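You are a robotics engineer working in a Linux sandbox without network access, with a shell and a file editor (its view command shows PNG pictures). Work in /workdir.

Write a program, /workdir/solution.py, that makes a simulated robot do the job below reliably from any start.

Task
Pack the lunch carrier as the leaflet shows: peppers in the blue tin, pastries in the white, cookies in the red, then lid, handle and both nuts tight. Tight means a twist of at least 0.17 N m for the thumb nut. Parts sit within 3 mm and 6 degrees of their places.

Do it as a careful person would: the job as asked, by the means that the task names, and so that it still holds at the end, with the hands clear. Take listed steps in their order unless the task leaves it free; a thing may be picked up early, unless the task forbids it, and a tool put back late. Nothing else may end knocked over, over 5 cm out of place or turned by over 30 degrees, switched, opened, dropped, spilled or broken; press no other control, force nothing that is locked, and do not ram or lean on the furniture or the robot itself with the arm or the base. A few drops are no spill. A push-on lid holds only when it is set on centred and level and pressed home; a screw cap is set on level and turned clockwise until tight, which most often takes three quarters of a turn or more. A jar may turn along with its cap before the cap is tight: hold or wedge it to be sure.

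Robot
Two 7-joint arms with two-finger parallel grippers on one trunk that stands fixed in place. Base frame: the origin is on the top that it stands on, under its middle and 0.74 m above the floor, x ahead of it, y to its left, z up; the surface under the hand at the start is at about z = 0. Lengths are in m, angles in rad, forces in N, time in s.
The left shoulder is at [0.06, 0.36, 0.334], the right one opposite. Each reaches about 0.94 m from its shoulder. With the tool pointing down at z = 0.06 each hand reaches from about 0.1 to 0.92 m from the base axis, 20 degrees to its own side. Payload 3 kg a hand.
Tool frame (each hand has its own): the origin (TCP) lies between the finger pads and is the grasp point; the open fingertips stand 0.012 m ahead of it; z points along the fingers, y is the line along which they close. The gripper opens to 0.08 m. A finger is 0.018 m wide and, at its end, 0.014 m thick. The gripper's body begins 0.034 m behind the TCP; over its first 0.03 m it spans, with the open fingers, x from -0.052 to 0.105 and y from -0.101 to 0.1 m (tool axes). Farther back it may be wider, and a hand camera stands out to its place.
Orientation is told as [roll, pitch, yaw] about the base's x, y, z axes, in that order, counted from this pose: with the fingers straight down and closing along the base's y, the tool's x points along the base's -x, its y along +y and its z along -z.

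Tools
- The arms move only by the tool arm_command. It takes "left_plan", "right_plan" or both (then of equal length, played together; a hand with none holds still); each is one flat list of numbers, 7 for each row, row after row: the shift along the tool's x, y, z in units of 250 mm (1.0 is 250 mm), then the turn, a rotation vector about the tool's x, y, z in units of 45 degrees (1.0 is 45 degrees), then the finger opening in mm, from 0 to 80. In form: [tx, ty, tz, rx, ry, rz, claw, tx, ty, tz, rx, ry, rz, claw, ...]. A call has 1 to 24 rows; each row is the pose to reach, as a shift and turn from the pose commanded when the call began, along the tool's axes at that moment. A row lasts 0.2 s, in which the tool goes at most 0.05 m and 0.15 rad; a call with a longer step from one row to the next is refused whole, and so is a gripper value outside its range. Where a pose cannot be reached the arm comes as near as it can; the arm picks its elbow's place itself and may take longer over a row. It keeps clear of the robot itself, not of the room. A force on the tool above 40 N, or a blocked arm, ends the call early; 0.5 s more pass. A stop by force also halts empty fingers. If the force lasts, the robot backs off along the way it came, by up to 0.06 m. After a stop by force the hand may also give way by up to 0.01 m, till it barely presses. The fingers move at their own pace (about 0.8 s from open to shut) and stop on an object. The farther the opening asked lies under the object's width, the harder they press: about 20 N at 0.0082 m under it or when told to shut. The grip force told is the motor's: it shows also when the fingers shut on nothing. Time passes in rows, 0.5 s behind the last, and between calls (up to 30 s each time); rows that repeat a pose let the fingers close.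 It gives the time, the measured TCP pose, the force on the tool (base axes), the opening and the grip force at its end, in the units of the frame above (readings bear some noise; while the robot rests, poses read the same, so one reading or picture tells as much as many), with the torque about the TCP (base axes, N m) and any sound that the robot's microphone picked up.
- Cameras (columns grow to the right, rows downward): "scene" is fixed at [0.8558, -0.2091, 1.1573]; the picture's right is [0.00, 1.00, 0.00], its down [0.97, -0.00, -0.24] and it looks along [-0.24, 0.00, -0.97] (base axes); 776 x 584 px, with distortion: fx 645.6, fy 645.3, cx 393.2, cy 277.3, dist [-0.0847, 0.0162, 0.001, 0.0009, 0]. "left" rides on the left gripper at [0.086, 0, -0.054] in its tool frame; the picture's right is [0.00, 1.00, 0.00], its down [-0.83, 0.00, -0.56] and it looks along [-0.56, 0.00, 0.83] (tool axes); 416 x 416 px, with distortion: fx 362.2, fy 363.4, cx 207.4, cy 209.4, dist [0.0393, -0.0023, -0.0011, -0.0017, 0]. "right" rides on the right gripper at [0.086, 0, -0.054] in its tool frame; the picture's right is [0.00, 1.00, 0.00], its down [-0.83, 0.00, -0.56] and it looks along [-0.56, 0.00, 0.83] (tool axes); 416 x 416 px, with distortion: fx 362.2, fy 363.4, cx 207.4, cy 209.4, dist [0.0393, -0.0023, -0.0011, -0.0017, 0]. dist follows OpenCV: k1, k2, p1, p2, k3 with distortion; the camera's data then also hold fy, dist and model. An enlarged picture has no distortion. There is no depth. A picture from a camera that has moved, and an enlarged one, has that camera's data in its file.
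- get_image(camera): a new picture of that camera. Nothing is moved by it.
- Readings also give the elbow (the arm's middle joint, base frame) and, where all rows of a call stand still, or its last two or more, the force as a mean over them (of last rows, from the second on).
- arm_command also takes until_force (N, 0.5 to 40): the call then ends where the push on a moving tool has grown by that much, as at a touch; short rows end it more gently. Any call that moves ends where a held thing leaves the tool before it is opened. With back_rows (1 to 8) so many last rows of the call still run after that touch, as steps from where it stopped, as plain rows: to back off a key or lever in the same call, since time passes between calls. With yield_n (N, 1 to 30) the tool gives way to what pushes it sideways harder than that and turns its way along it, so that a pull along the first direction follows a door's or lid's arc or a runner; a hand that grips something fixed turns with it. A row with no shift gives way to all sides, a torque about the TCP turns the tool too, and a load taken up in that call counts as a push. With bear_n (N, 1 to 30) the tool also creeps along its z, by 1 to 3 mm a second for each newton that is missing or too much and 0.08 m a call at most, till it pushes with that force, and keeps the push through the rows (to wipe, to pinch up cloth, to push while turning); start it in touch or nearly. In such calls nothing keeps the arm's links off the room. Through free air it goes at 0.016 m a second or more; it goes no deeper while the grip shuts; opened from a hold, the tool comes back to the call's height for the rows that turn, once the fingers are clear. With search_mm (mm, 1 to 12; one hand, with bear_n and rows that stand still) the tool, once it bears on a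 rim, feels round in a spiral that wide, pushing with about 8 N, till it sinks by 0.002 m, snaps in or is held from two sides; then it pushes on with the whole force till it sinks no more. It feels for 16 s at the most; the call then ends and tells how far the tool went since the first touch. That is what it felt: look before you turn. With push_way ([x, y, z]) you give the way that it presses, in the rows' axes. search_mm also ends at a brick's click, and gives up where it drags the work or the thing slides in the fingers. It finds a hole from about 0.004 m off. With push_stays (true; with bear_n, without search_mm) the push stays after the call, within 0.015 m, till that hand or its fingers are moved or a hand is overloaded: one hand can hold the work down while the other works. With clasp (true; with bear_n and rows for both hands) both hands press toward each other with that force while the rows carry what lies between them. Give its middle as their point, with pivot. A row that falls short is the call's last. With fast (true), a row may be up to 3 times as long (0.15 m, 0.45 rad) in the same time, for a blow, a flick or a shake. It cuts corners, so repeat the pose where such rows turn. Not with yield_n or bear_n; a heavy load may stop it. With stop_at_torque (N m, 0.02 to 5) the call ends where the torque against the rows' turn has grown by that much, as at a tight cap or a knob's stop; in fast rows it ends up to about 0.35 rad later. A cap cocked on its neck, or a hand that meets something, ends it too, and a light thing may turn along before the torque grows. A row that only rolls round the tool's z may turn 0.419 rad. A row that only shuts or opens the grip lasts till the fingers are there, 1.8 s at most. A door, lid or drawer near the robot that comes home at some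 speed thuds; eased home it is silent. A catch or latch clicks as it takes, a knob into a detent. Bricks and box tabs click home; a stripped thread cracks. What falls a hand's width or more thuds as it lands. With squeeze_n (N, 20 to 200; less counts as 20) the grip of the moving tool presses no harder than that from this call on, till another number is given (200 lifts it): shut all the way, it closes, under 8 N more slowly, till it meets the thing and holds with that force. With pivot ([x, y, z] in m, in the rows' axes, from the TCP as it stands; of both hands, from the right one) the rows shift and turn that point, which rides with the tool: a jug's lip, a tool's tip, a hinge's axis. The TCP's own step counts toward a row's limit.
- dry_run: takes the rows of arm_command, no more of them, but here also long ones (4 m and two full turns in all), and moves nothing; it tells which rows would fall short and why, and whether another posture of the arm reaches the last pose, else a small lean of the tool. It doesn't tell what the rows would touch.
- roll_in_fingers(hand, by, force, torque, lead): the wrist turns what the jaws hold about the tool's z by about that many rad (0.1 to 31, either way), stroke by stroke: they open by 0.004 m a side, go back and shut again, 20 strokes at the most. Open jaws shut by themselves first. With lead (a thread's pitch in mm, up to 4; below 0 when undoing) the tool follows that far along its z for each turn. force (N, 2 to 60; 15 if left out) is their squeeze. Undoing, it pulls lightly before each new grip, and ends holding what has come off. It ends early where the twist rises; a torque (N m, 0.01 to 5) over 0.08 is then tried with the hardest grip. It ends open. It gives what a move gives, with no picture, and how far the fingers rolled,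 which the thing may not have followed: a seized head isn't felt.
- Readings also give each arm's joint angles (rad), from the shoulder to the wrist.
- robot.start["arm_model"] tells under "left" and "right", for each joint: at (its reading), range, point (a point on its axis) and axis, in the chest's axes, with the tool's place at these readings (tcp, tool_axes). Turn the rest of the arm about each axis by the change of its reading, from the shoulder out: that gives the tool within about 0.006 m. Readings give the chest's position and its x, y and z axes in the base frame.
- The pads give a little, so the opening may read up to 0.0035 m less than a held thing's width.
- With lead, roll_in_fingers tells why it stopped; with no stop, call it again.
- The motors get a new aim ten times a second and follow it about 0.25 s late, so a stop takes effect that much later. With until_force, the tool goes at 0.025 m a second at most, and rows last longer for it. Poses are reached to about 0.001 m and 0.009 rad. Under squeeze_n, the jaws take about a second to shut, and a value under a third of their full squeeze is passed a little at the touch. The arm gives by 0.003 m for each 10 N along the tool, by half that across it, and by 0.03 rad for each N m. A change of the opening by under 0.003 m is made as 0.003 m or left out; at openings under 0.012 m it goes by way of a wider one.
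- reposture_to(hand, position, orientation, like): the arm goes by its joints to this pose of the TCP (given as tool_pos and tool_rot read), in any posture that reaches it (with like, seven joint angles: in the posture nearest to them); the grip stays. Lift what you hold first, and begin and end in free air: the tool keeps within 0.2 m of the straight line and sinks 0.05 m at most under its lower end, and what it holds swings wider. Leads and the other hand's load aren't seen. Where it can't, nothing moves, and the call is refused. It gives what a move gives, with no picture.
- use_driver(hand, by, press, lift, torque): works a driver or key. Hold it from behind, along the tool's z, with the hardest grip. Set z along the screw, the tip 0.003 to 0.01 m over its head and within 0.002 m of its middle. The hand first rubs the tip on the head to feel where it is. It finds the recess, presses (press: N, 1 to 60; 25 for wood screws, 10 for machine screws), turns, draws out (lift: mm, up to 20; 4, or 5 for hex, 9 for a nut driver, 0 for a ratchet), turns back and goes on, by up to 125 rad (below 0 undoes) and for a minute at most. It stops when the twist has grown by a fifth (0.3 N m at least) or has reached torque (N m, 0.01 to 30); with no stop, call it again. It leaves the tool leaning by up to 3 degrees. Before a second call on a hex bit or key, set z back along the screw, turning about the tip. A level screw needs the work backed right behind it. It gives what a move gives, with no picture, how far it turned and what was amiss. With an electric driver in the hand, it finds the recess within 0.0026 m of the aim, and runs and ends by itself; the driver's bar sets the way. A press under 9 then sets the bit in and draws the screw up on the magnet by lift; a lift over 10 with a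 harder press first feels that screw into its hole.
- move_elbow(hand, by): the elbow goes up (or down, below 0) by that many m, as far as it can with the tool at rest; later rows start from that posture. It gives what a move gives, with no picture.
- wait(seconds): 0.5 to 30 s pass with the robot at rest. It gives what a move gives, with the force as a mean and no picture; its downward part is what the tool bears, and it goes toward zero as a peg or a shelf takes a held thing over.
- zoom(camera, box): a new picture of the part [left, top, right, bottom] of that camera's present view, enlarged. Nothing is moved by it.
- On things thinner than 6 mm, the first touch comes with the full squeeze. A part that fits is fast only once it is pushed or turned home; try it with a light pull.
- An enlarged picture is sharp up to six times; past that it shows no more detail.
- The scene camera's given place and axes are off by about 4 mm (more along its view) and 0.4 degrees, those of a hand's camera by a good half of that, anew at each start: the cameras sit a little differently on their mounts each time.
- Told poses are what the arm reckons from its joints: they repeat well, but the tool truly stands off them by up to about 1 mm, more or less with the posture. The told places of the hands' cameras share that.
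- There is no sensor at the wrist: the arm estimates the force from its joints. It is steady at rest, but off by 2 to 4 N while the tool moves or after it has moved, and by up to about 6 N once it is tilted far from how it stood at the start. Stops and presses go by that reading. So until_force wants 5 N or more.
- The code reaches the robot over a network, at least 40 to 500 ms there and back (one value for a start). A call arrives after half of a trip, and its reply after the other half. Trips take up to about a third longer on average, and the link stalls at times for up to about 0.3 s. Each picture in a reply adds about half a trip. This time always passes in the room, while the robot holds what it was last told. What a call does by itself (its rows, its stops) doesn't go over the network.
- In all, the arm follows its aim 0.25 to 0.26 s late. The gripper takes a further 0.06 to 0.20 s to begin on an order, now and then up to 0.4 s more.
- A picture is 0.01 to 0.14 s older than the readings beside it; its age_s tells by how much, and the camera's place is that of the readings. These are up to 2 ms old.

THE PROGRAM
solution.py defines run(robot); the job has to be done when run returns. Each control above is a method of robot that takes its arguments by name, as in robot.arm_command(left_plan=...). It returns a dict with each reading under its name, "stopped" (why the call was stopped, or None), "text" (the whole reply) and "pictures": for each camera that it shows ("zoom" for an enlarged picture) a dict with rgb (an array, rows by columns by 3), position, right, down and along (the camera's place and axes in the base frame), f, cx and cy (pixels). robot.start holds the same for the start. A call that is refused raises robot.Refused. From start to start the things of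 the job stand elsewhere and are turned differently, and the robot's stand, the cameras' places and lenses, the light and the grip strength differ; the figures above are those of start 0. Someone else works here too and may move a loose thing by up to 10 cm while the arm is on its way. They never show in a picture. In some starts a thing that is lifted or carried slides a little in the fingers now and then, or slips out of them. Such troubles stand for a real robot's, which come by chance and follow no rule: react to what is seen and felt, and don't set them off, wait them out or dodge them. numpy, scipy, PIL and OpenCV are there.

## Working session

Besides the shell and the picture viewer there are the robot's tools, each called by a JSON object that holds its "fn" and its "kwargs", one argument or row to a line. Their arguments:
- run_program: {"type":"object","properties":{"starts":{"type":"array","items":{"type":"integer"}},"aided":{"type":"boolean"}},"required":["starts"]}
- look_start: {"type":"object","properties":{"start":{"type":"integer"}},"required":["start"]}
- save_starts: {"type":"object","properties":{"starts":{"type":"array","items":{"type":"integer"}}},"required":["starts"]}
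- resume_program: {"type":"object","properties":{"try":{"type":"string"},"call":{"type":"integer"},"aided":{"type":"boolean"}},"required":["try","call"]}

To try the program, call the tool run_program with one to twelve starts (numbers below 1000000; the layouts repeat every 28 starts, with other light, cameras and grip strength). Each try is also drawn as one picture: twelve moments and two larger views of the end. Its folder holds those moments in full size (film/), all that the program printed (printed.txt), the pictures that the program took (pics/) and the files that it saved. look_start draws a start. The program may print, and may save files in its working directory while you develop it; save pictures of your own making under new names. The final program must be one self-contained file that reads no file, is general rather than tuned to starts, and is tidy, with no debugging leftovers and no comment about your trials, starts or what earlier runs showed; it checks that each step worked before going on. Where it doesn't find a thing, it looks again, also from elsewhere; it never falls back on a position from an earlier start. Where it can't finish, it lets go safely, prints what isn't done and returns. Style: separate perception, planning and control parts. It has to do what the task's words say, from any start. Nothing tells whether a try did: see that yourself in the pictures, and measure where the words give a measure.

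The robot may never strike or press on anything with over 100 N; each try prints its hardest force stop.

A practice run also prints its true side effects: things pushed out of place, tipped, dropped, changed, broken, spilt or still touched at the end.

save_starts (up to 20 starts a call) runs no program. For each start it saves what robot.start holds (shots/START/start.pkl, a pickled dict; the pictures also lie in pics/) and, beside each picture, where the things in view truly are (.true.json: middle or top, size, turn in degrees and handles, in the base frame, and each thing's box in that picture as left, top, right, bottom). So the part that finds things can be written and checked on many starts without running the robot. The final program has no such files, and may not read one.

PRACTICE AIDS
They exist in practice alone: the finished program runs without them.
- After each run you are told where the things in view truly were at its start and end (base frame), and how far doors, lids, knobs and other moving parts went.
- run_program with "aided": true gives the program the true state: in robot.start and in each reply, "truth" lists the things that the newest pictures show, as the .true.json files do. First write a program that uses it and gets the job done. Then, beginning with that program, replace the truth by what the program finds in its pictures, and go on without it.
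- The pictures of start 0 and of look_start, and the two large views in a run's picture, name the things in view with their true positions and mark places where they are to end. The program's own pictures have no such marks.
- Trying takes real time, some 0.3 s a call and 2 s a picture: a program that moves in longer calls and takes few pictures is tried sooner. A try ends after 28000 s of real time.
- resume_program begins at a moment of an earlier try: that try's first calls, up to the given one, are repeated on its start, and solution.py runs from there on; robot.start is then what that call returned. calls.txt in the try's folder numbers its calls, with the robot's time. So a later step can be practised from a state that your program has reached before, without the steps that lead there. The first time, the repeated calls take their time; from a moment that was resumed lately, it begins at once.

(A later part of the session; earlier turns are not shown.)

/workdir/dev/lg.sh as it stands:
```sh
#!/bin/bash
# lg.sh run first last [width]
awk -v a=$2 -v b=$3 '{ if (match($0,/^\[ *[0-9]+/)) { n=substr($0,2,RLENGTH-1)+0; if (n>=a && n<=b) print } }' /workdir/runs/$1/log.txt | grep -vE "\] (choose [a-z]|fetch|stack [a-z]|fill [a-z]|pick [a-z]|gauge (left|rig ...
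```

```bash
cd /workdir && bash dev/lg.sh 029_start46 220 353 250 | grep -vE 'elbow' | head -150
```

```text
[ 220 417.3] fit041 check | pastry p=[ 405.36 -178.91 58.84] yaw=-3.7 tilt=3.2 q=0.77 d=[-0.66 0.2 -1.37] r=[-0.12 -3.24 -0. ] | white tin p=[ 432.78 -180.93 54.2 ] yaw=-3.5 tilt=0.0 q=0.77 d=[-0.29 -0.03 0. ] r=[0. 0. 0.27] slips [[-0.0, 0.3, -0.9],
[ 220 417.3] confirm -> rel [-27.48 0.35 6. ] want (-27.7, 0, 6.0) error 0.4 mm 0.0 deg cpu 1.6
[ 220 417.3] done packing a pastry
[ 220 417.3] ===== 9 packing a red tin
[ 221 421.6] arm {L: 7} l [386.9 77.7 364.3] h-79.8 F[-1.7 1.5 -2.4] Tz0.04 w53.0/0.0 
[ 223 421.6] choose -> right pick [ 483.76 -376.17 40. ] h94 lean 16 release [ 436.15 -125.24 124.2 ] h177 lean 16 gripcost 5.333333333333333 cpu 0.6
[ 224 423.9] arm {R: 8} r [ 483.5 -376.3 109.4] h94.1 F[-1.2 0. 1.6] Tz0.08 w20.8/0.0 
[ 225 423.9] fit042 pick | red tin p=[ 428.94 -380.64 8. ] yaw=92.3 tilt=0.0 q=0.80 d=[ 0.85 -0.7 0.01] r=[ 0. -0. -1.54] slips [[-0.0, -0.0, -1.8]] 
[ 226 427.6] arm {R: 4, U: 6.0} r [ 484.9 -378.3 39.9] h92.4 F[-1.6 -0.3 -1.3] Tz0.11 w20.8/0.0 
[ 227 428.7] arm {R: 1, sq: 200} r [ 484.8 -378.2 40. ] h92.2 F[-1.7 0.4 -0.4] Tz0.02 w4.0/42.5 
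[ 228 429.7] arm {R: 2} r [ 484.9 -378.4 65.3] h92.4 F[-1.9 0.7 -2.6] Tz0.03 w4.0/42.0 
[ 229 429.7] fit043 holds | red tin p=[ 429.3 -380.01 35.65] yaw=92.5 tilt=0.6 q=0.86 d=[-0.08 1.12 2.67] r=[-0.44 -0.09 0.01] slips [[0.1, -0.3, -0.6]] paint 1.00 cpu 0.5
[ 229 429.7] pick -> True cpu 0.9
[ 230 433.5] arm {R: 12} r [ 436.5 -124.9 208.4] h176.5 F[-0.2 -1.2 -2.6] Tz0.18 w4.0/41.8 
[ 232 436.1] arm {L: 9} l [634.4 -12.8 362.9] h-140.0 F[-2.7 -1. -2.5] Tz0.02 w53.0/0.0 
[ 233 436.1] fit044 gauge | red tin p=[ 431.84 -181.34 174.71] yaw=177.7 tilt=0.6 q=0.76 d=[-0.75 0.28 -4.07] r=[-0.21 0.73 1.18] | frame p=[ 432.77 -181.52 -0. ] yaw=-3.6 tilt=0.0 q=0.66 d=[-0.01 -0.59 -0. ] r=[-0. -0. -0.11] slips [[0.4, -0.8, 0.8]
[ 233 436.1] gauge -> load in tool [ 7.52 55.61 32.7 ] nominal [ 8.82 55.8 30.76] rot [-0.43 -0.4 -1.22] cpu 2.4
[ 234 441.0] arm {R: 3, U: 6.0} r [ 439.5 -126.7 175.6] h175.4 F[ 0.1 -0.8 -0.3] Tz0.25 w4.0/42.3 l changed by as much as was asked; 
[ 235 441.8] arm {R: 1} r [ 438.9 -126.3 206.4] h174.9 F[-1.1 0.3 -1.3] Tz-0.01 w4.0/41.9 
[ 236 442.6] arm {R: 1} r [ 439.2 -126.4 212.9] h175.0 F[-1.3 0.5 -1.7] Tz0.12 w4.0/42.4 
[ 238 445.1] arm {L: 9} l [386.8 77. 362.9] h-79.9 F[-1.2 -0.6 -0.4] Tz-0.02 w53.0/0.0 
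[ 239 445.1] fit045 gauge | red tin p=[ 433.38 -181.39 179.12] yaw=176.7 tilt=0.1 q=0.75 d=[ 0.5 0.05 -0.11] r=[-0.17 0.18 0.46] | frame p=[ 432.8 -181.52 -0. ] yaw=-3.5 tilt=0.0 q=0.67 d=[ 0.03 -0. -0. ] r=[-0. -0. 0.09] slips [[-0.1, -0.2, 0.3], [-
[ 239 445.1] gauge -> load in tool [ 7.95 55.6 32.69] nominal [ 8.82 55.8 30.76] rot [-0.73 -0.56 -1.61] cpu 2.2
[ 240 449.8] arm {R: 3, U: 6.0} r [ 438.9 -126.5 176.7] h174.7 F[-1.1 -0.5 -0.2] Tz0.06 w4.0/42.1 l changed by as much as was asked; 
[ 241 450.6] arm {R: 1} r [ 438.5 -126.4 207.4] h174.6 F[-1.5 -0.7 -1.1] Tz0.08 w4.0/41.8 
[ 242 451.4] arm {R: 1} r [ 438.9 -126.5 213. ] h175.1 F[-1.7 -1.5 -2.5] Tz0.07 w4.0/42.0 
[ 244 454.0] arm {L: 9} l [633.8 -12.9 363.1] h-139.9 F[-0.2 -1.5 -0.2] Tz-0.22 w53.0/0.1 
[ 245 454.0] fit046 gauge | red tin p=[ 432.65 -181.58 178.91] yaw=176.8 tilt=0.3 q=0.74 d=[-0.24 0.14 0.11] r=[-0.12 0.27 0.04] | frame p=[ 432.54 -181.26 -0. ] yaw=-3.6 tilt=0.0 q=0.68 d=[-0.26 0.26 -0. ] r=[-0. 0. -0.08] slips [[0.3, -0.4, 0.2], [
[ 245 454.0] gauge -> load in tool [ 7.56 55.54 32.68] nominal [ 8.82 55.8 30.76] rot [-0.87 -0.83 -1.61] cpu 2.4
[ 246 459.0] arm {R: 3, U: 6.0} r [ 438.7 -125.9 175.8] h175.1 F[-0.9 0.4 0.4] Tz0.22 w4.0/42.0 l changed by as much as was asked; 
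[ 247 459.7] arm {R: 1} r [ 438.5 -126.4 206.6] h175.0 F[-1.2 -0.2 -1.3] Tz0.09 w4.0/41.7 
[ 248 460.5] arm {R: 1} r [ 438.7 -126.6 212.8] h174.5 F[-0.6 -0.8 -1.5] Tz0.15 w4.0/41.9 
[ 250 463.1] arm {L: 9} l [386.1 77.6 364.2] h-79.9 F[-0.9 -0.3 -1.9] Tz0.02 w53.0/0.0 
[ 251 463.1] fit047 gauge | red tin p=[ 432.08 -181.03 178.93] yaw=176.4 tilt=1.2 q=0.74 d=[0.28 0.06 0.31] r=[0.29 1. 0.17] | frame p=[ 432.56 -181.36 -0. ] yaw=-3.6 tilt=0.0 q=0.66 d=[ 0.02 -0.1 -0. ] r=[-0. 0. -0.] slips [[-0.5, 0.1, 0.2], [0.4, -
[ 251 463.1] gauge -> load in tool [ 7.3 55.36 32.42] nominal [ 8.82 55.8 30.76] rot [-0.72 -1.84 -1.82] cpu 2.1
[ 252 467.7] arm {R: 3, U: 6.0} r [ 439.4 -125.9 175.8] h174.5 F[0.8 0.9 0.8] Tz0.12 w4.0/41.8 l changed by as much as was asked; 
[ 253 468.4] arm {R: 1} r [ 438.6 -126.6 207. ] h174.5 F[-0.1 -0.8 -1.2] Tz0.15 w4.0/41.5 
[ 254 469.2] arm {R: 1} r [ 438.8 -126.7 212.7] h174.5 F[-0.5 -0.2 -2.5] Tz0.15 w4.0/42.2 
[ 256 471.8] arm {L: 9} l [633.2 -14. 363.5] h-140.3 F[-1.7 0.4 -1.5] Tz-0.15 w53.0/0.0 
[ 257 471.8] fit048 gauge | red tin p=[ 432.74 -181.69 178.65] yaw=176.3 tilt=0.4 q=0.72 d=[ 0.14 0.08 -0.51] r=[-0.12 0.3 -0.08] | frame p=[ 432.8 -181.43 -0. ] yaw=-3.6 tilt=0.0 q=0.66 d=[ 0.24 -0.07 -0. ] r=[-0. -0. -0.01] slips [[0.5, -0.5, 0.3],
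[ 257 471.8] gauge -> load in tool [ 7.42 55.34 32.91] nominal [ 8.82 55.8 30.76] rot [-0.84 -2.13 -1.71] cpu 2.1
[ 258 476.4] arm {R: 3, U: 6.0} r [ 438.4 -126.7 176.7] h174.6 F[-1.3 0.7 0.4] Tz0.14 w4.0/41.6 l changed by as much as was asked; 
[ 259 477.2] arm {R: 1} r [ 438.5 -127.2 207.7] h174.5 F[-1.3 -0.9 -0.1] Tz0.19 w4.0/42.2 
[ 259 477.2] MISHAP in stack the red tin does not go on
[ 259 477.2] take_stock
[ 260 477.2] fit049 holds | red tin p=[ 432.71 -181.74 176.24] yaw=175.9 tilt=1.5 q=0.80 d=[-0.42 -0.01 2.65] r=[ 0.6 -1.08 -0.41] slips [[0.1, 0.1, -0.6]] paint 1.00 cpu 0.3
[ 260 477.2] set_down right 
[ 261 481.4] arm {R: 12} r [ 483.5 -380.9 63.2] h90.5 F[-1.8 -0.1 -1. ] Tz0.05 w3.7/42.2 
[ 262 483.3] arm {R: 2, U: 6.0} r [ 483.3 -380.3 41. ] h90.6 F[-2.2 -0.9 -1. ] Tz0.23 w4.0/41.6 l changed by as much as was asked; 
[ 263 484.2] arm {R: 1} r [ 483.2 -380.5 40.9] h90.7 F[-2.4 -1.4 -0.1] Tz0.15 w21.0/0.1 
[ 264 485.0] arm {R: 1} r [ 482.8 -381.4 80.4] h90.7 F[-0.8 -1.2 -1.1] Tz0.26 w21.0/0.0 
[ 265 486.4] arm {R: 4} r [ 482.9 -381.1 219.2] h90.7 F[-0.7 -0.7 0.4] Tz0.26 w21.0/0.0 
[ 265 486.4] survey
[ 266 491.5] arm {L: 22, R: 22} l [398.1 149.6 462.1] h-0.1 F[ 0.5 -1.5 -0.3] Tz-0.07 w53.0/0.1 r [ 308.8 -420.5 485.4] h0.0 F[-1.1 -1.1 -0.1] Tz0.22 w21.0/0.0 
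[ 269 493.5] arm {L: 6, R: 6} l [561.3 250.3 357.7] h-0.1 F[-0.8 1. -1.4] Tz-0.04 w53.0/0.0 r [ 521.1 -279.1 427.3] h0.0 F[-1.2 -0.8 0.8] Tz0.26 w21.0/0.1 
[ 272 496.3] arm {L: 6, R: 6} l [560.7 29.3 357.3] h0.0 F[-1.3 -0.6 -0.6] Tz-0.19 w53.0/0.1 r [ 541.8 -519.4 426.4] h0.1 F[-0.5 -0.5 0.3] Tz0.21 w21.0/0.0 
[ 275 497.4] survey -> 
[ 277 497.4] choose -> right pick [ 482.72 -377.66 40. ] h-91 lean 16 release [ 436.22 -124.21 124.2 ] h-4 lean 16 gripcost 5.333333333333333 cpu 0.5
[ 278 520.9] arm {R: 15} r [ 482.1 -378.2 109.4] h-91.1 F[-0.9 -2. 0.8] Tz0.21 w21.0/0.0 
[ 279 520.9] fit050 pick | red tin p=[ 428.48 -378.56 8. ] yaw=89.2 tilt=0.0 q=0.66 d=[ 1.55 -2.03 0. ] r=[ 0. -0. 0.41] slips [[-0.0, 0.0, 0.3]] 
[ 280 524.6] arm {R: 4, U: 6.0} r [ 483.9 -379.5 39.5] h-90.6 F[-1.4 -1.4 1.1] Tz0.26 w21.0/0.1 
[ 281 525.7] arm {R: 1, sq: 200} r [ 483.8 -379.1 39.7] h-90.8 F[-1.6 -1.1 0.8] Tz0.23 w4.0/42.3 
[ 282 526.7] arm {R: 2} r [ 483.9 -379.8 64.7] h-90.7 F[-1.4 -0.5 -2. ] Tz0.08 w4.0/42.3 
[ 283 526.7] fit051 holds | red tin p=[ 428.46 -377.67 33.06] yaw=89.3 tilt=1.0 q=0.76 d=[0.09 1.22 0.32] r=[ 0.86 -0.24 0.01] slips [[-0.3, -0.3, -0.1]] paint 1.00 cpu 0.3
[ 283 526.7] pick -> True cpu 0.7
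[ 284 530.5] arm {R: 13, L: 13} l [341.8 67.1 363.6] h-70.0 F[ 0.4 -1. -1.7] Tz-0.08 w53.0/0.0 r [ 437.3 -124.1 211.5] h-4.1 F[-1.7 -0.1 -1. ] Tz0.13 w4.0/41.6 
[ 286 533.0] arm {L: 9} l [601.6 21. 363.4] h-130.0 F[-3.7 0.5 -1.9] Tz0.03 w53.0/0.0 
[ 288 534.5] fit052 gauge | red tin p=[ 433.38 -179.99 178.84] yaw=176.9 tilt=0.8 q=0.60 d=[ 0.24 0.62 -0.98] r=[-0.54 -0.77 0.94] | frame p=[ 432.49 -182.78 -0. ] yaw=-3.5 tilt=0.0 q=0.68 d=[-0.02 -2.9 -0. ] r=[-0. 0. 0.35] slips [[0.2, -0.8, 0.5], 
[ 288 534.5] gauge -> load in tool [ -8.12 -55.04 31.61] nominal [ -8.82 -55.8 30.76] rot [ 0.24 0.07 -0.9 ] cpu 2.3
[ 289 539.3] arm {R: 3, U: 6.0} r [ 438. -128.2 175.4] h-4.5 F[-0.1 -0.9 0.1] Tz0.16 w4.0/42.2 l changed by as much as was asked; 
[ 290 540.2] arm {R: 1} r [ 437.5 -128.5 205.6] h-4.6 F[ 0.3 -0.5 -0.9] Tz0.13 w4.0/42.0 
[ 291 541.2] arm {R: 2, L: 2} l [634. -13.3 364.1] h-139.5 F[-2.8 0.4 -1. ] Tz0.0 w53.0/0.0 r [ 437.8 -128.6 211.3] h-4.5 F[-0.3 -0.9 -1.9] Tz0.04 w4.0/41.9 
[ 293 543.8] arm {L: 9} l [386.8 75.9 363. ] h-79.8 F[-1.7 1. -0.4] Tz-0.14 w53.0/0.1 
[ 294 543.8] fit053 gauge | red tin p=[ 432.32 -182.76 179.27] yaw=176.7 tilt=0.1 q=0.63 d=[-0.16 0.31 0.09] r=[0.2 0.01 0.26] | frame p=[ 432.36 -182.13 -0. ] yaw=-3.5 tilt=0.0 q=0.66 d=[-0.13 0.65 -0. ] r=[-0. 0. -0.05] slips [[-0.5, -0.5, 0.6], [0
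[ 294 543.8] gauge -> load in tool [ -7.9 -54.65 31.58] nominal [ -8.82 -55.8 30.76] rot [ 0.12 0.1 -1.21] cpu 2.4
[ 295 548.6] arm {R: 3, U: 6.0} r [ 437.7 -127.4 175.7] h-4.5 F[-0.2 -0.2 -1.2] Tz0.28 w4.0/41.9 l changed by as much as was asked; 
[ 296 549.5] arm {R: 1} r [ 437.9 -127.2 205.8] h-4.5 F[-1.6 -0.8 -2.8] Tz0.08 w4.0/42.3 
[ 297 550.4] arm {R: 1} r [ 437.7 -128. 211.5] h-4.5 F[-1.2 -0.3 -3.5] Tz0.16 w4.0/42.4 
[ 299 553.0] arm {L: 9} l [633.8 -13.5 364.2] h-140.1 F[-2.4 0.2 -1. ] Tz0.13 w53.0/0.1 
[ 300 553.0] fit054 gauge | red tin p=[ 432.38 -182.17 179.5 ] yaw=176.9 tilt=0.3 q=0.62 d=[0.21 0.3 0.54] r=[-0.04 0.34 0.66] | frame p=[ 432.51 -182.13 -0. ] yaw=-3.5 tilt=0.0 q=0.67 d=[ 0.15 -0. -0. ] r=[-0. 0. 0.01] slips [[0.2, -0.8, 0.3], [-0.4
[ 300 553.0] gauge -> load in tool [ -7.79 -54.37 31.05] nominal [ -8.82 -55.8 30.76] rot [ 0.36 0.43 -1.82] cpu 2.4
[ 301 557.9] arm {R: 3, U: 6.0} r [ 438.7 -128.9 176.2] h-5.5 F[-0.8 -0.4 -2.2] Tz0.18 w4.0/42.4 l changed by as much as was asked; 
[ 302 558.8] arm {R: 1} r [ 438.4 -128. 204.4] h-5.6 F[-1.9 -0.4 -2. ] Tz0.22 w4.0/42.5 
[ 303 559.6] arm {R: 1} r [ 438.1 -127.9 211.1] h-5.5 F[-1.9 -0.4 -3.1] Tz0.14 w4.0/42.1 
[ 305 562.1] arm {L: 9} l [386.7 75.9 363.2] h-79.7 F[-2.1 -1.8 0.3] Tz-0.05 w53.0/0.0 
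[ 306 562.1] fit055 gauge | red tin p=[ 432.31 -181.48 179.09] yaw=176.0 tilt=0.2 q=0.62 d=[ 0.31 0.21 -0.01] r=[ 0.07 -0.04 -0.28] | frame p=[ 432.67 -181.99 -0. ] yaw=-3.5 tilt=0.0 q=0.67 d=[ 0.16 0.14 -0. ] r=[-0. 0. -0.02] slips [[-0.4, -0.4, 0.4
[ 306 562.1] gauge -> load in tool [ -8.09 -54.09 30.98] nominal [ -8.82 -55.8 30.76] rot [ 0.22 0.39 -1.57] cpu 2.5
[ 307 567.0] arm {R: 3, U: 6.0} r [ 438.2 -128. 176.2] h-5.0 F[-1.4 -0.8 -0.1] Tz0.27 w4.0/41.6 l changed by as much as was asked; 
[ 308 567.9] arm {R: 1} r [ 437.7 -127.7 205.1] h-5.3 F[-1. -0.2 -1.9] Tz0.15 w4.0/42.0 
[ 309 568.7] arm {R: 1} r [ 437.8 -127.9 211.3] h-5.3 F[-1.8 -0.3 -1.8] Tz0.0 w4.0/41.8 
[ 311 571.2] arm {L: 9} l [633.8 -12.9 363.2] h-140.0 F[0.3 0. 0.1] Tz-0.14 w53.0/0.1 
[ 312 571.2] fit056 gauge | red tin p=[ 432.26 -181.85 179.22] yaw=176.3 tilt=0.1 q=0.62 d=[-0.26 0.22 -0.32] r=[ 0. 0.09 -0.06] | frame p=[ 432.8 -181.96 -0. ] yaw=-3.5 tilt=0.0 q=0.67 d=[ 0.13 0.03 -0. ] r=[-0. -0. 0.04] slips [[0.4, -0.6, 0.4], [-
[ 312 571.2] gauge -> load in tool [ -7.86 -53.89 31.38] nominal [ -8.82 -55.8 30.76] rot [ 0.21 0.49 -1.51] cpu 2.5
[ 313 576.2] arm {R: 3, U: 6.0} r [ 438.6 -128.3 175.9] h-4.8 F[-2.2 -0.5 -0.3] Tz0.25 w4.0/42.3 l changed by as much as was asked; 
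[ 314 577.1] arm {R: 1} r [ 438.3 -127.6 205.3] h-4.9 F[-1. -1.2 -2. ] Tz0.19 w4.0/42.0 
[ 314 577.1] MISHAP in stack the red tin does not go on
[ 314 577.1] take_stock
[ 315 577.1] fit057 holds | red tin p=[ 432.76 -181.04 174.07] yaw=176.9 tilt=1.0 q=0.86 d=[ 0.11 -0.01 0.89] r=[0.71 0.6 0.16] slips [[-0.0, 0.0, -0.2]] paint 1.00 cpu 0.3
[ 315 577.1] set_down right 
[ 316 581.0] arm {R: 12} r [ 481.8 -381.9 63.9] h-92.7 F[-1.7 -0.3 0. ] Tz0.31 w4.0/42.3 
[ 317 582.5] arm {R: 2, U: 6.0} r [ 482.1 -382.1 40.1] h-92.9 F[-1.5 0.2 -0.6] Tz0.27 w4.0/42.0 
[ 318 583.5] arm {R: 1} r [ 482.1 -382. 40. ] h-92.9 F[-1.6 -0.1 0.7] Tz0.18 w21.0/0.1 
[ 319 584.2] arm {R: 1} r [ 481.8 -382.1 80. ] h-92.9 F[-0.6 -0.8 0. ] Tz0.18 w21.0/0.2 
[ 320 585.6] arm {R: 4} r [ 482.1 -382.3 218.7] h-92.9 F[-0.7 0.5 0.2] Tz0.21 w21.0/0.0 
[ 320 585.6] survey
[ 321 590.7] arm {L: 22, R: 22} l [397.5 149.7 462. ] h0.1 F[-1.3 -1. 0.6] Tz-0.17 w53.0/0.1 r [ 307.5 -420.3 485.8] h0.1 F[-1.4 1.3 -1.4] Tz0.13 w21.0/0.0 
[ 324 592.8] arm {L: 6, R: 6} l [559.9 250.6 356.3] h0.0 F[-1.8 -1.6 0.4] Tz-0.08 w53.0/0.0 r [ 520.6 -279.3 427. ] h-0.1 F[-1.5 -0.1 1.1] Tz0.19 w21.0/0.1 
[ 327 594.9] arm {L: 6, R: 6} l [560.2 29.5 356.6] h0.0 F[ 0.7 0.2 -0.5] Tz-0.07 w53.0/0.0 r [ 539.9 -520.7 426.1] h-0.1 F[-1.8 0.5 1.1] Tz0.08 w21.0/0.2 
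[ 329 594.9] survey -> 
[ 331 594.9] choose -> right pick [ 480.96 -380.54 40. ] h85 lean 16 release [ 428.78 -235.48 124.19] h-4 lean 16 gripcost 5.333333333333333 cpu 0.6
[ 332 615.1] arm {R: 12} r [ 479.4 -379.4 109.9] h85.4 F[-1.3 -2.3 0.3] Tz0.17 w21.0/0.0 
[ 333 615.1] fit058 pick | red tin p=[ 426.51 -377.45 8. ] yaw=84.8 tilt=0.0 q=0.73 d=[ 1.15 -1.69 0.01] r=[ 0. -0. -0.25] slips [[0.0, 0.0, -1.5]] 
[ 334 618.9] arm {R: 4, U: 6.0} r [ 481.6 -382.2 39.6] h84.7 F[-0.7 0.1 0.8] Tz0.18 w21.0/0.2 
[ 335 619.9] arm {R: 1, sq: 200} r [ 481.6 -382.2 39.7] h84.7 F[-0.5 0.1 1.1] Tz0.2 w4.0/41.9 
[ 336 620.8] arm {R: 2} r [ 481.4 -383.1 64.8] h84.7 F[-0.6 -1.9 -1.7] Tz0.15 w4.0/41.9 
[ 337 620.8] fit059 holds | red tin p=[ 426.05 -377.58 33.6 ] yaw=84.7 tilt=0.5 q=0.88 d=[0.1 0.56 0.55] r=[ 0.4 -0.25 -0.16] slips [[-0.2, -0.1, -0.1]] paint 1.00 cpu 0.3
[ 337 620.8] pick -> True cpu 0.7
[ 338 624.6] arm {R: 13, L: 13} l [342.5 67. 363.6] h-70.0 F[-1.9 -0.9 -2.1] Tz0.06 w53.0/0.0 r [ 429.1 -234.4 210.2] h-3.5 F[-1.9 -1.7 -1. ] Tz0.22 w4.0/42.2 
[ 340 627.3] arm {L: 9} l [602.5 22.3 362.1] h-129.8 F[-2.7 0.2 -2. ] Tz0.0 w53.0/0.1 the left upper arm leant on something, up to 11 N
[ 341 632.0] arm {L: 20} l [477.8 499.4 358. ] h0.2 F[ 0. -0.2 -1.6] Tz-0.06 w53.0/0.1 the left upper arm leant on something, up to 9 N
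[ 342 637.3] rep {hand: left, position: [0.48, 0.5, 0.36], orientation: [0, 0, 0], like: [-0.3217505543966422, -0.3381483645335903, 0.0, 2.3582473589031365, 2.4110575616267898e-17, 1.121493659220247, -0.32175055439664213]} l [479.8 499.6 360.3] h0.2 
[ 343 642.0] arm {L: 20} l [600. 20.8 364.6] h-130.4 F[-1.7 -0.1 -3. ] Tz-0.05 w53.0/0.0 
[ 344 642.0] fit060 gauge | red tin p=[ 430.48 -179.18 178.87] yaw=-1.7 tilt=0.8 q=0.68 d=[-1.61 0.23 0.35] r=[-0.32 0.52 1.81] | frame p=[ 432.76 -181.73 -0. ] yaw=-3.5 tilt=0.0 q=0.69 d=[ 0.2 -1.93 -0. ] r=[-0. 0. 0.43] slips [[0.6, 0.1, 0.4], [-0.
[ 344 642.0] gauge -> load in tool [-6.99 55.6 30.1 ] nominal [-8.82 55.8 30.76] rot [ 1.1 0.27 -1.57] cpu 2.3
[ 345 646.8] arm {R: 3, U: 6.0} r [ 428.6 -237.4 165.2] h-5.2 F[-1.4 -1.2 -0.7] Tz0.11 w4.0/42.0 
[ 346 646.8] fit061 holds | red tin p=[ 432.71 -181.64 135.59] yaw=-3.4 tilt=0.5 q=0.74 d=[0.48 0. 0.61] r=[-0.17 0.51 0.23] slips [[-0.1, -0.2, -0.1]] paint 1.00 cpu 0.3
[ 347 649.9] arm {R: 3, U: 12.0} r [ 429.2 -238.2 123.1] h-5.2 F[-1.2 -0.5 2.4] Tz0.31 w4.0/41.9 l changed by as much as was asked; 
[ 348 650.8] arm {R: 1} r [ 429.2 -238.2 123.1] h-5.2 F[-0.5 -0.2 -0.4] Tz0.28 w21.0/0.0 
[ 349 652.0] arm {R: 3} r [ 428.5 -236.6 218.2] h-5.2 F[-0.7 0. -1.1] Tz0.17 w21.0/0.1 
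[ 350 653.0] arm {L: 2} l [632.8 -13. 363.8] h-140.2 F[-1.8 -0.2 -1.2] Tz-0.1 w53.0/0.0 
[ 352 655.5] arm {L: 9} l [386.4 76.8 364. ] h-79.7 F[-1. 0.8 -0.4] Tz-0.03 w53.0/0.0 
[ 353 655.5] fit062 check | red tin p=[ 432.35 -182.07 92.62] yaw=-4.0 tilt=0.6 q=0.75 d=[-0.37 -0.6 0.42] r=[ 0.58 0.07 -0.52] | frame p=[ 432.66 -181.54 -0. ] yaw=-3.4 tilt=0.0 q=0.56 d=[-0.1 0.19 -0. ] r=[-0. 0. 0.08] slips [[-0.5, -0.1, 0.9], [0.
[ 353 655.5] confirm -> rel [ 0. 0. 92.2] want (0, 0, 92.2) error 0.0 mm 0.0 deg cpu 2.9
[ 353 655.5] done packing a red tin
[ 353 655.5] ===== 10 packing a cookie
```

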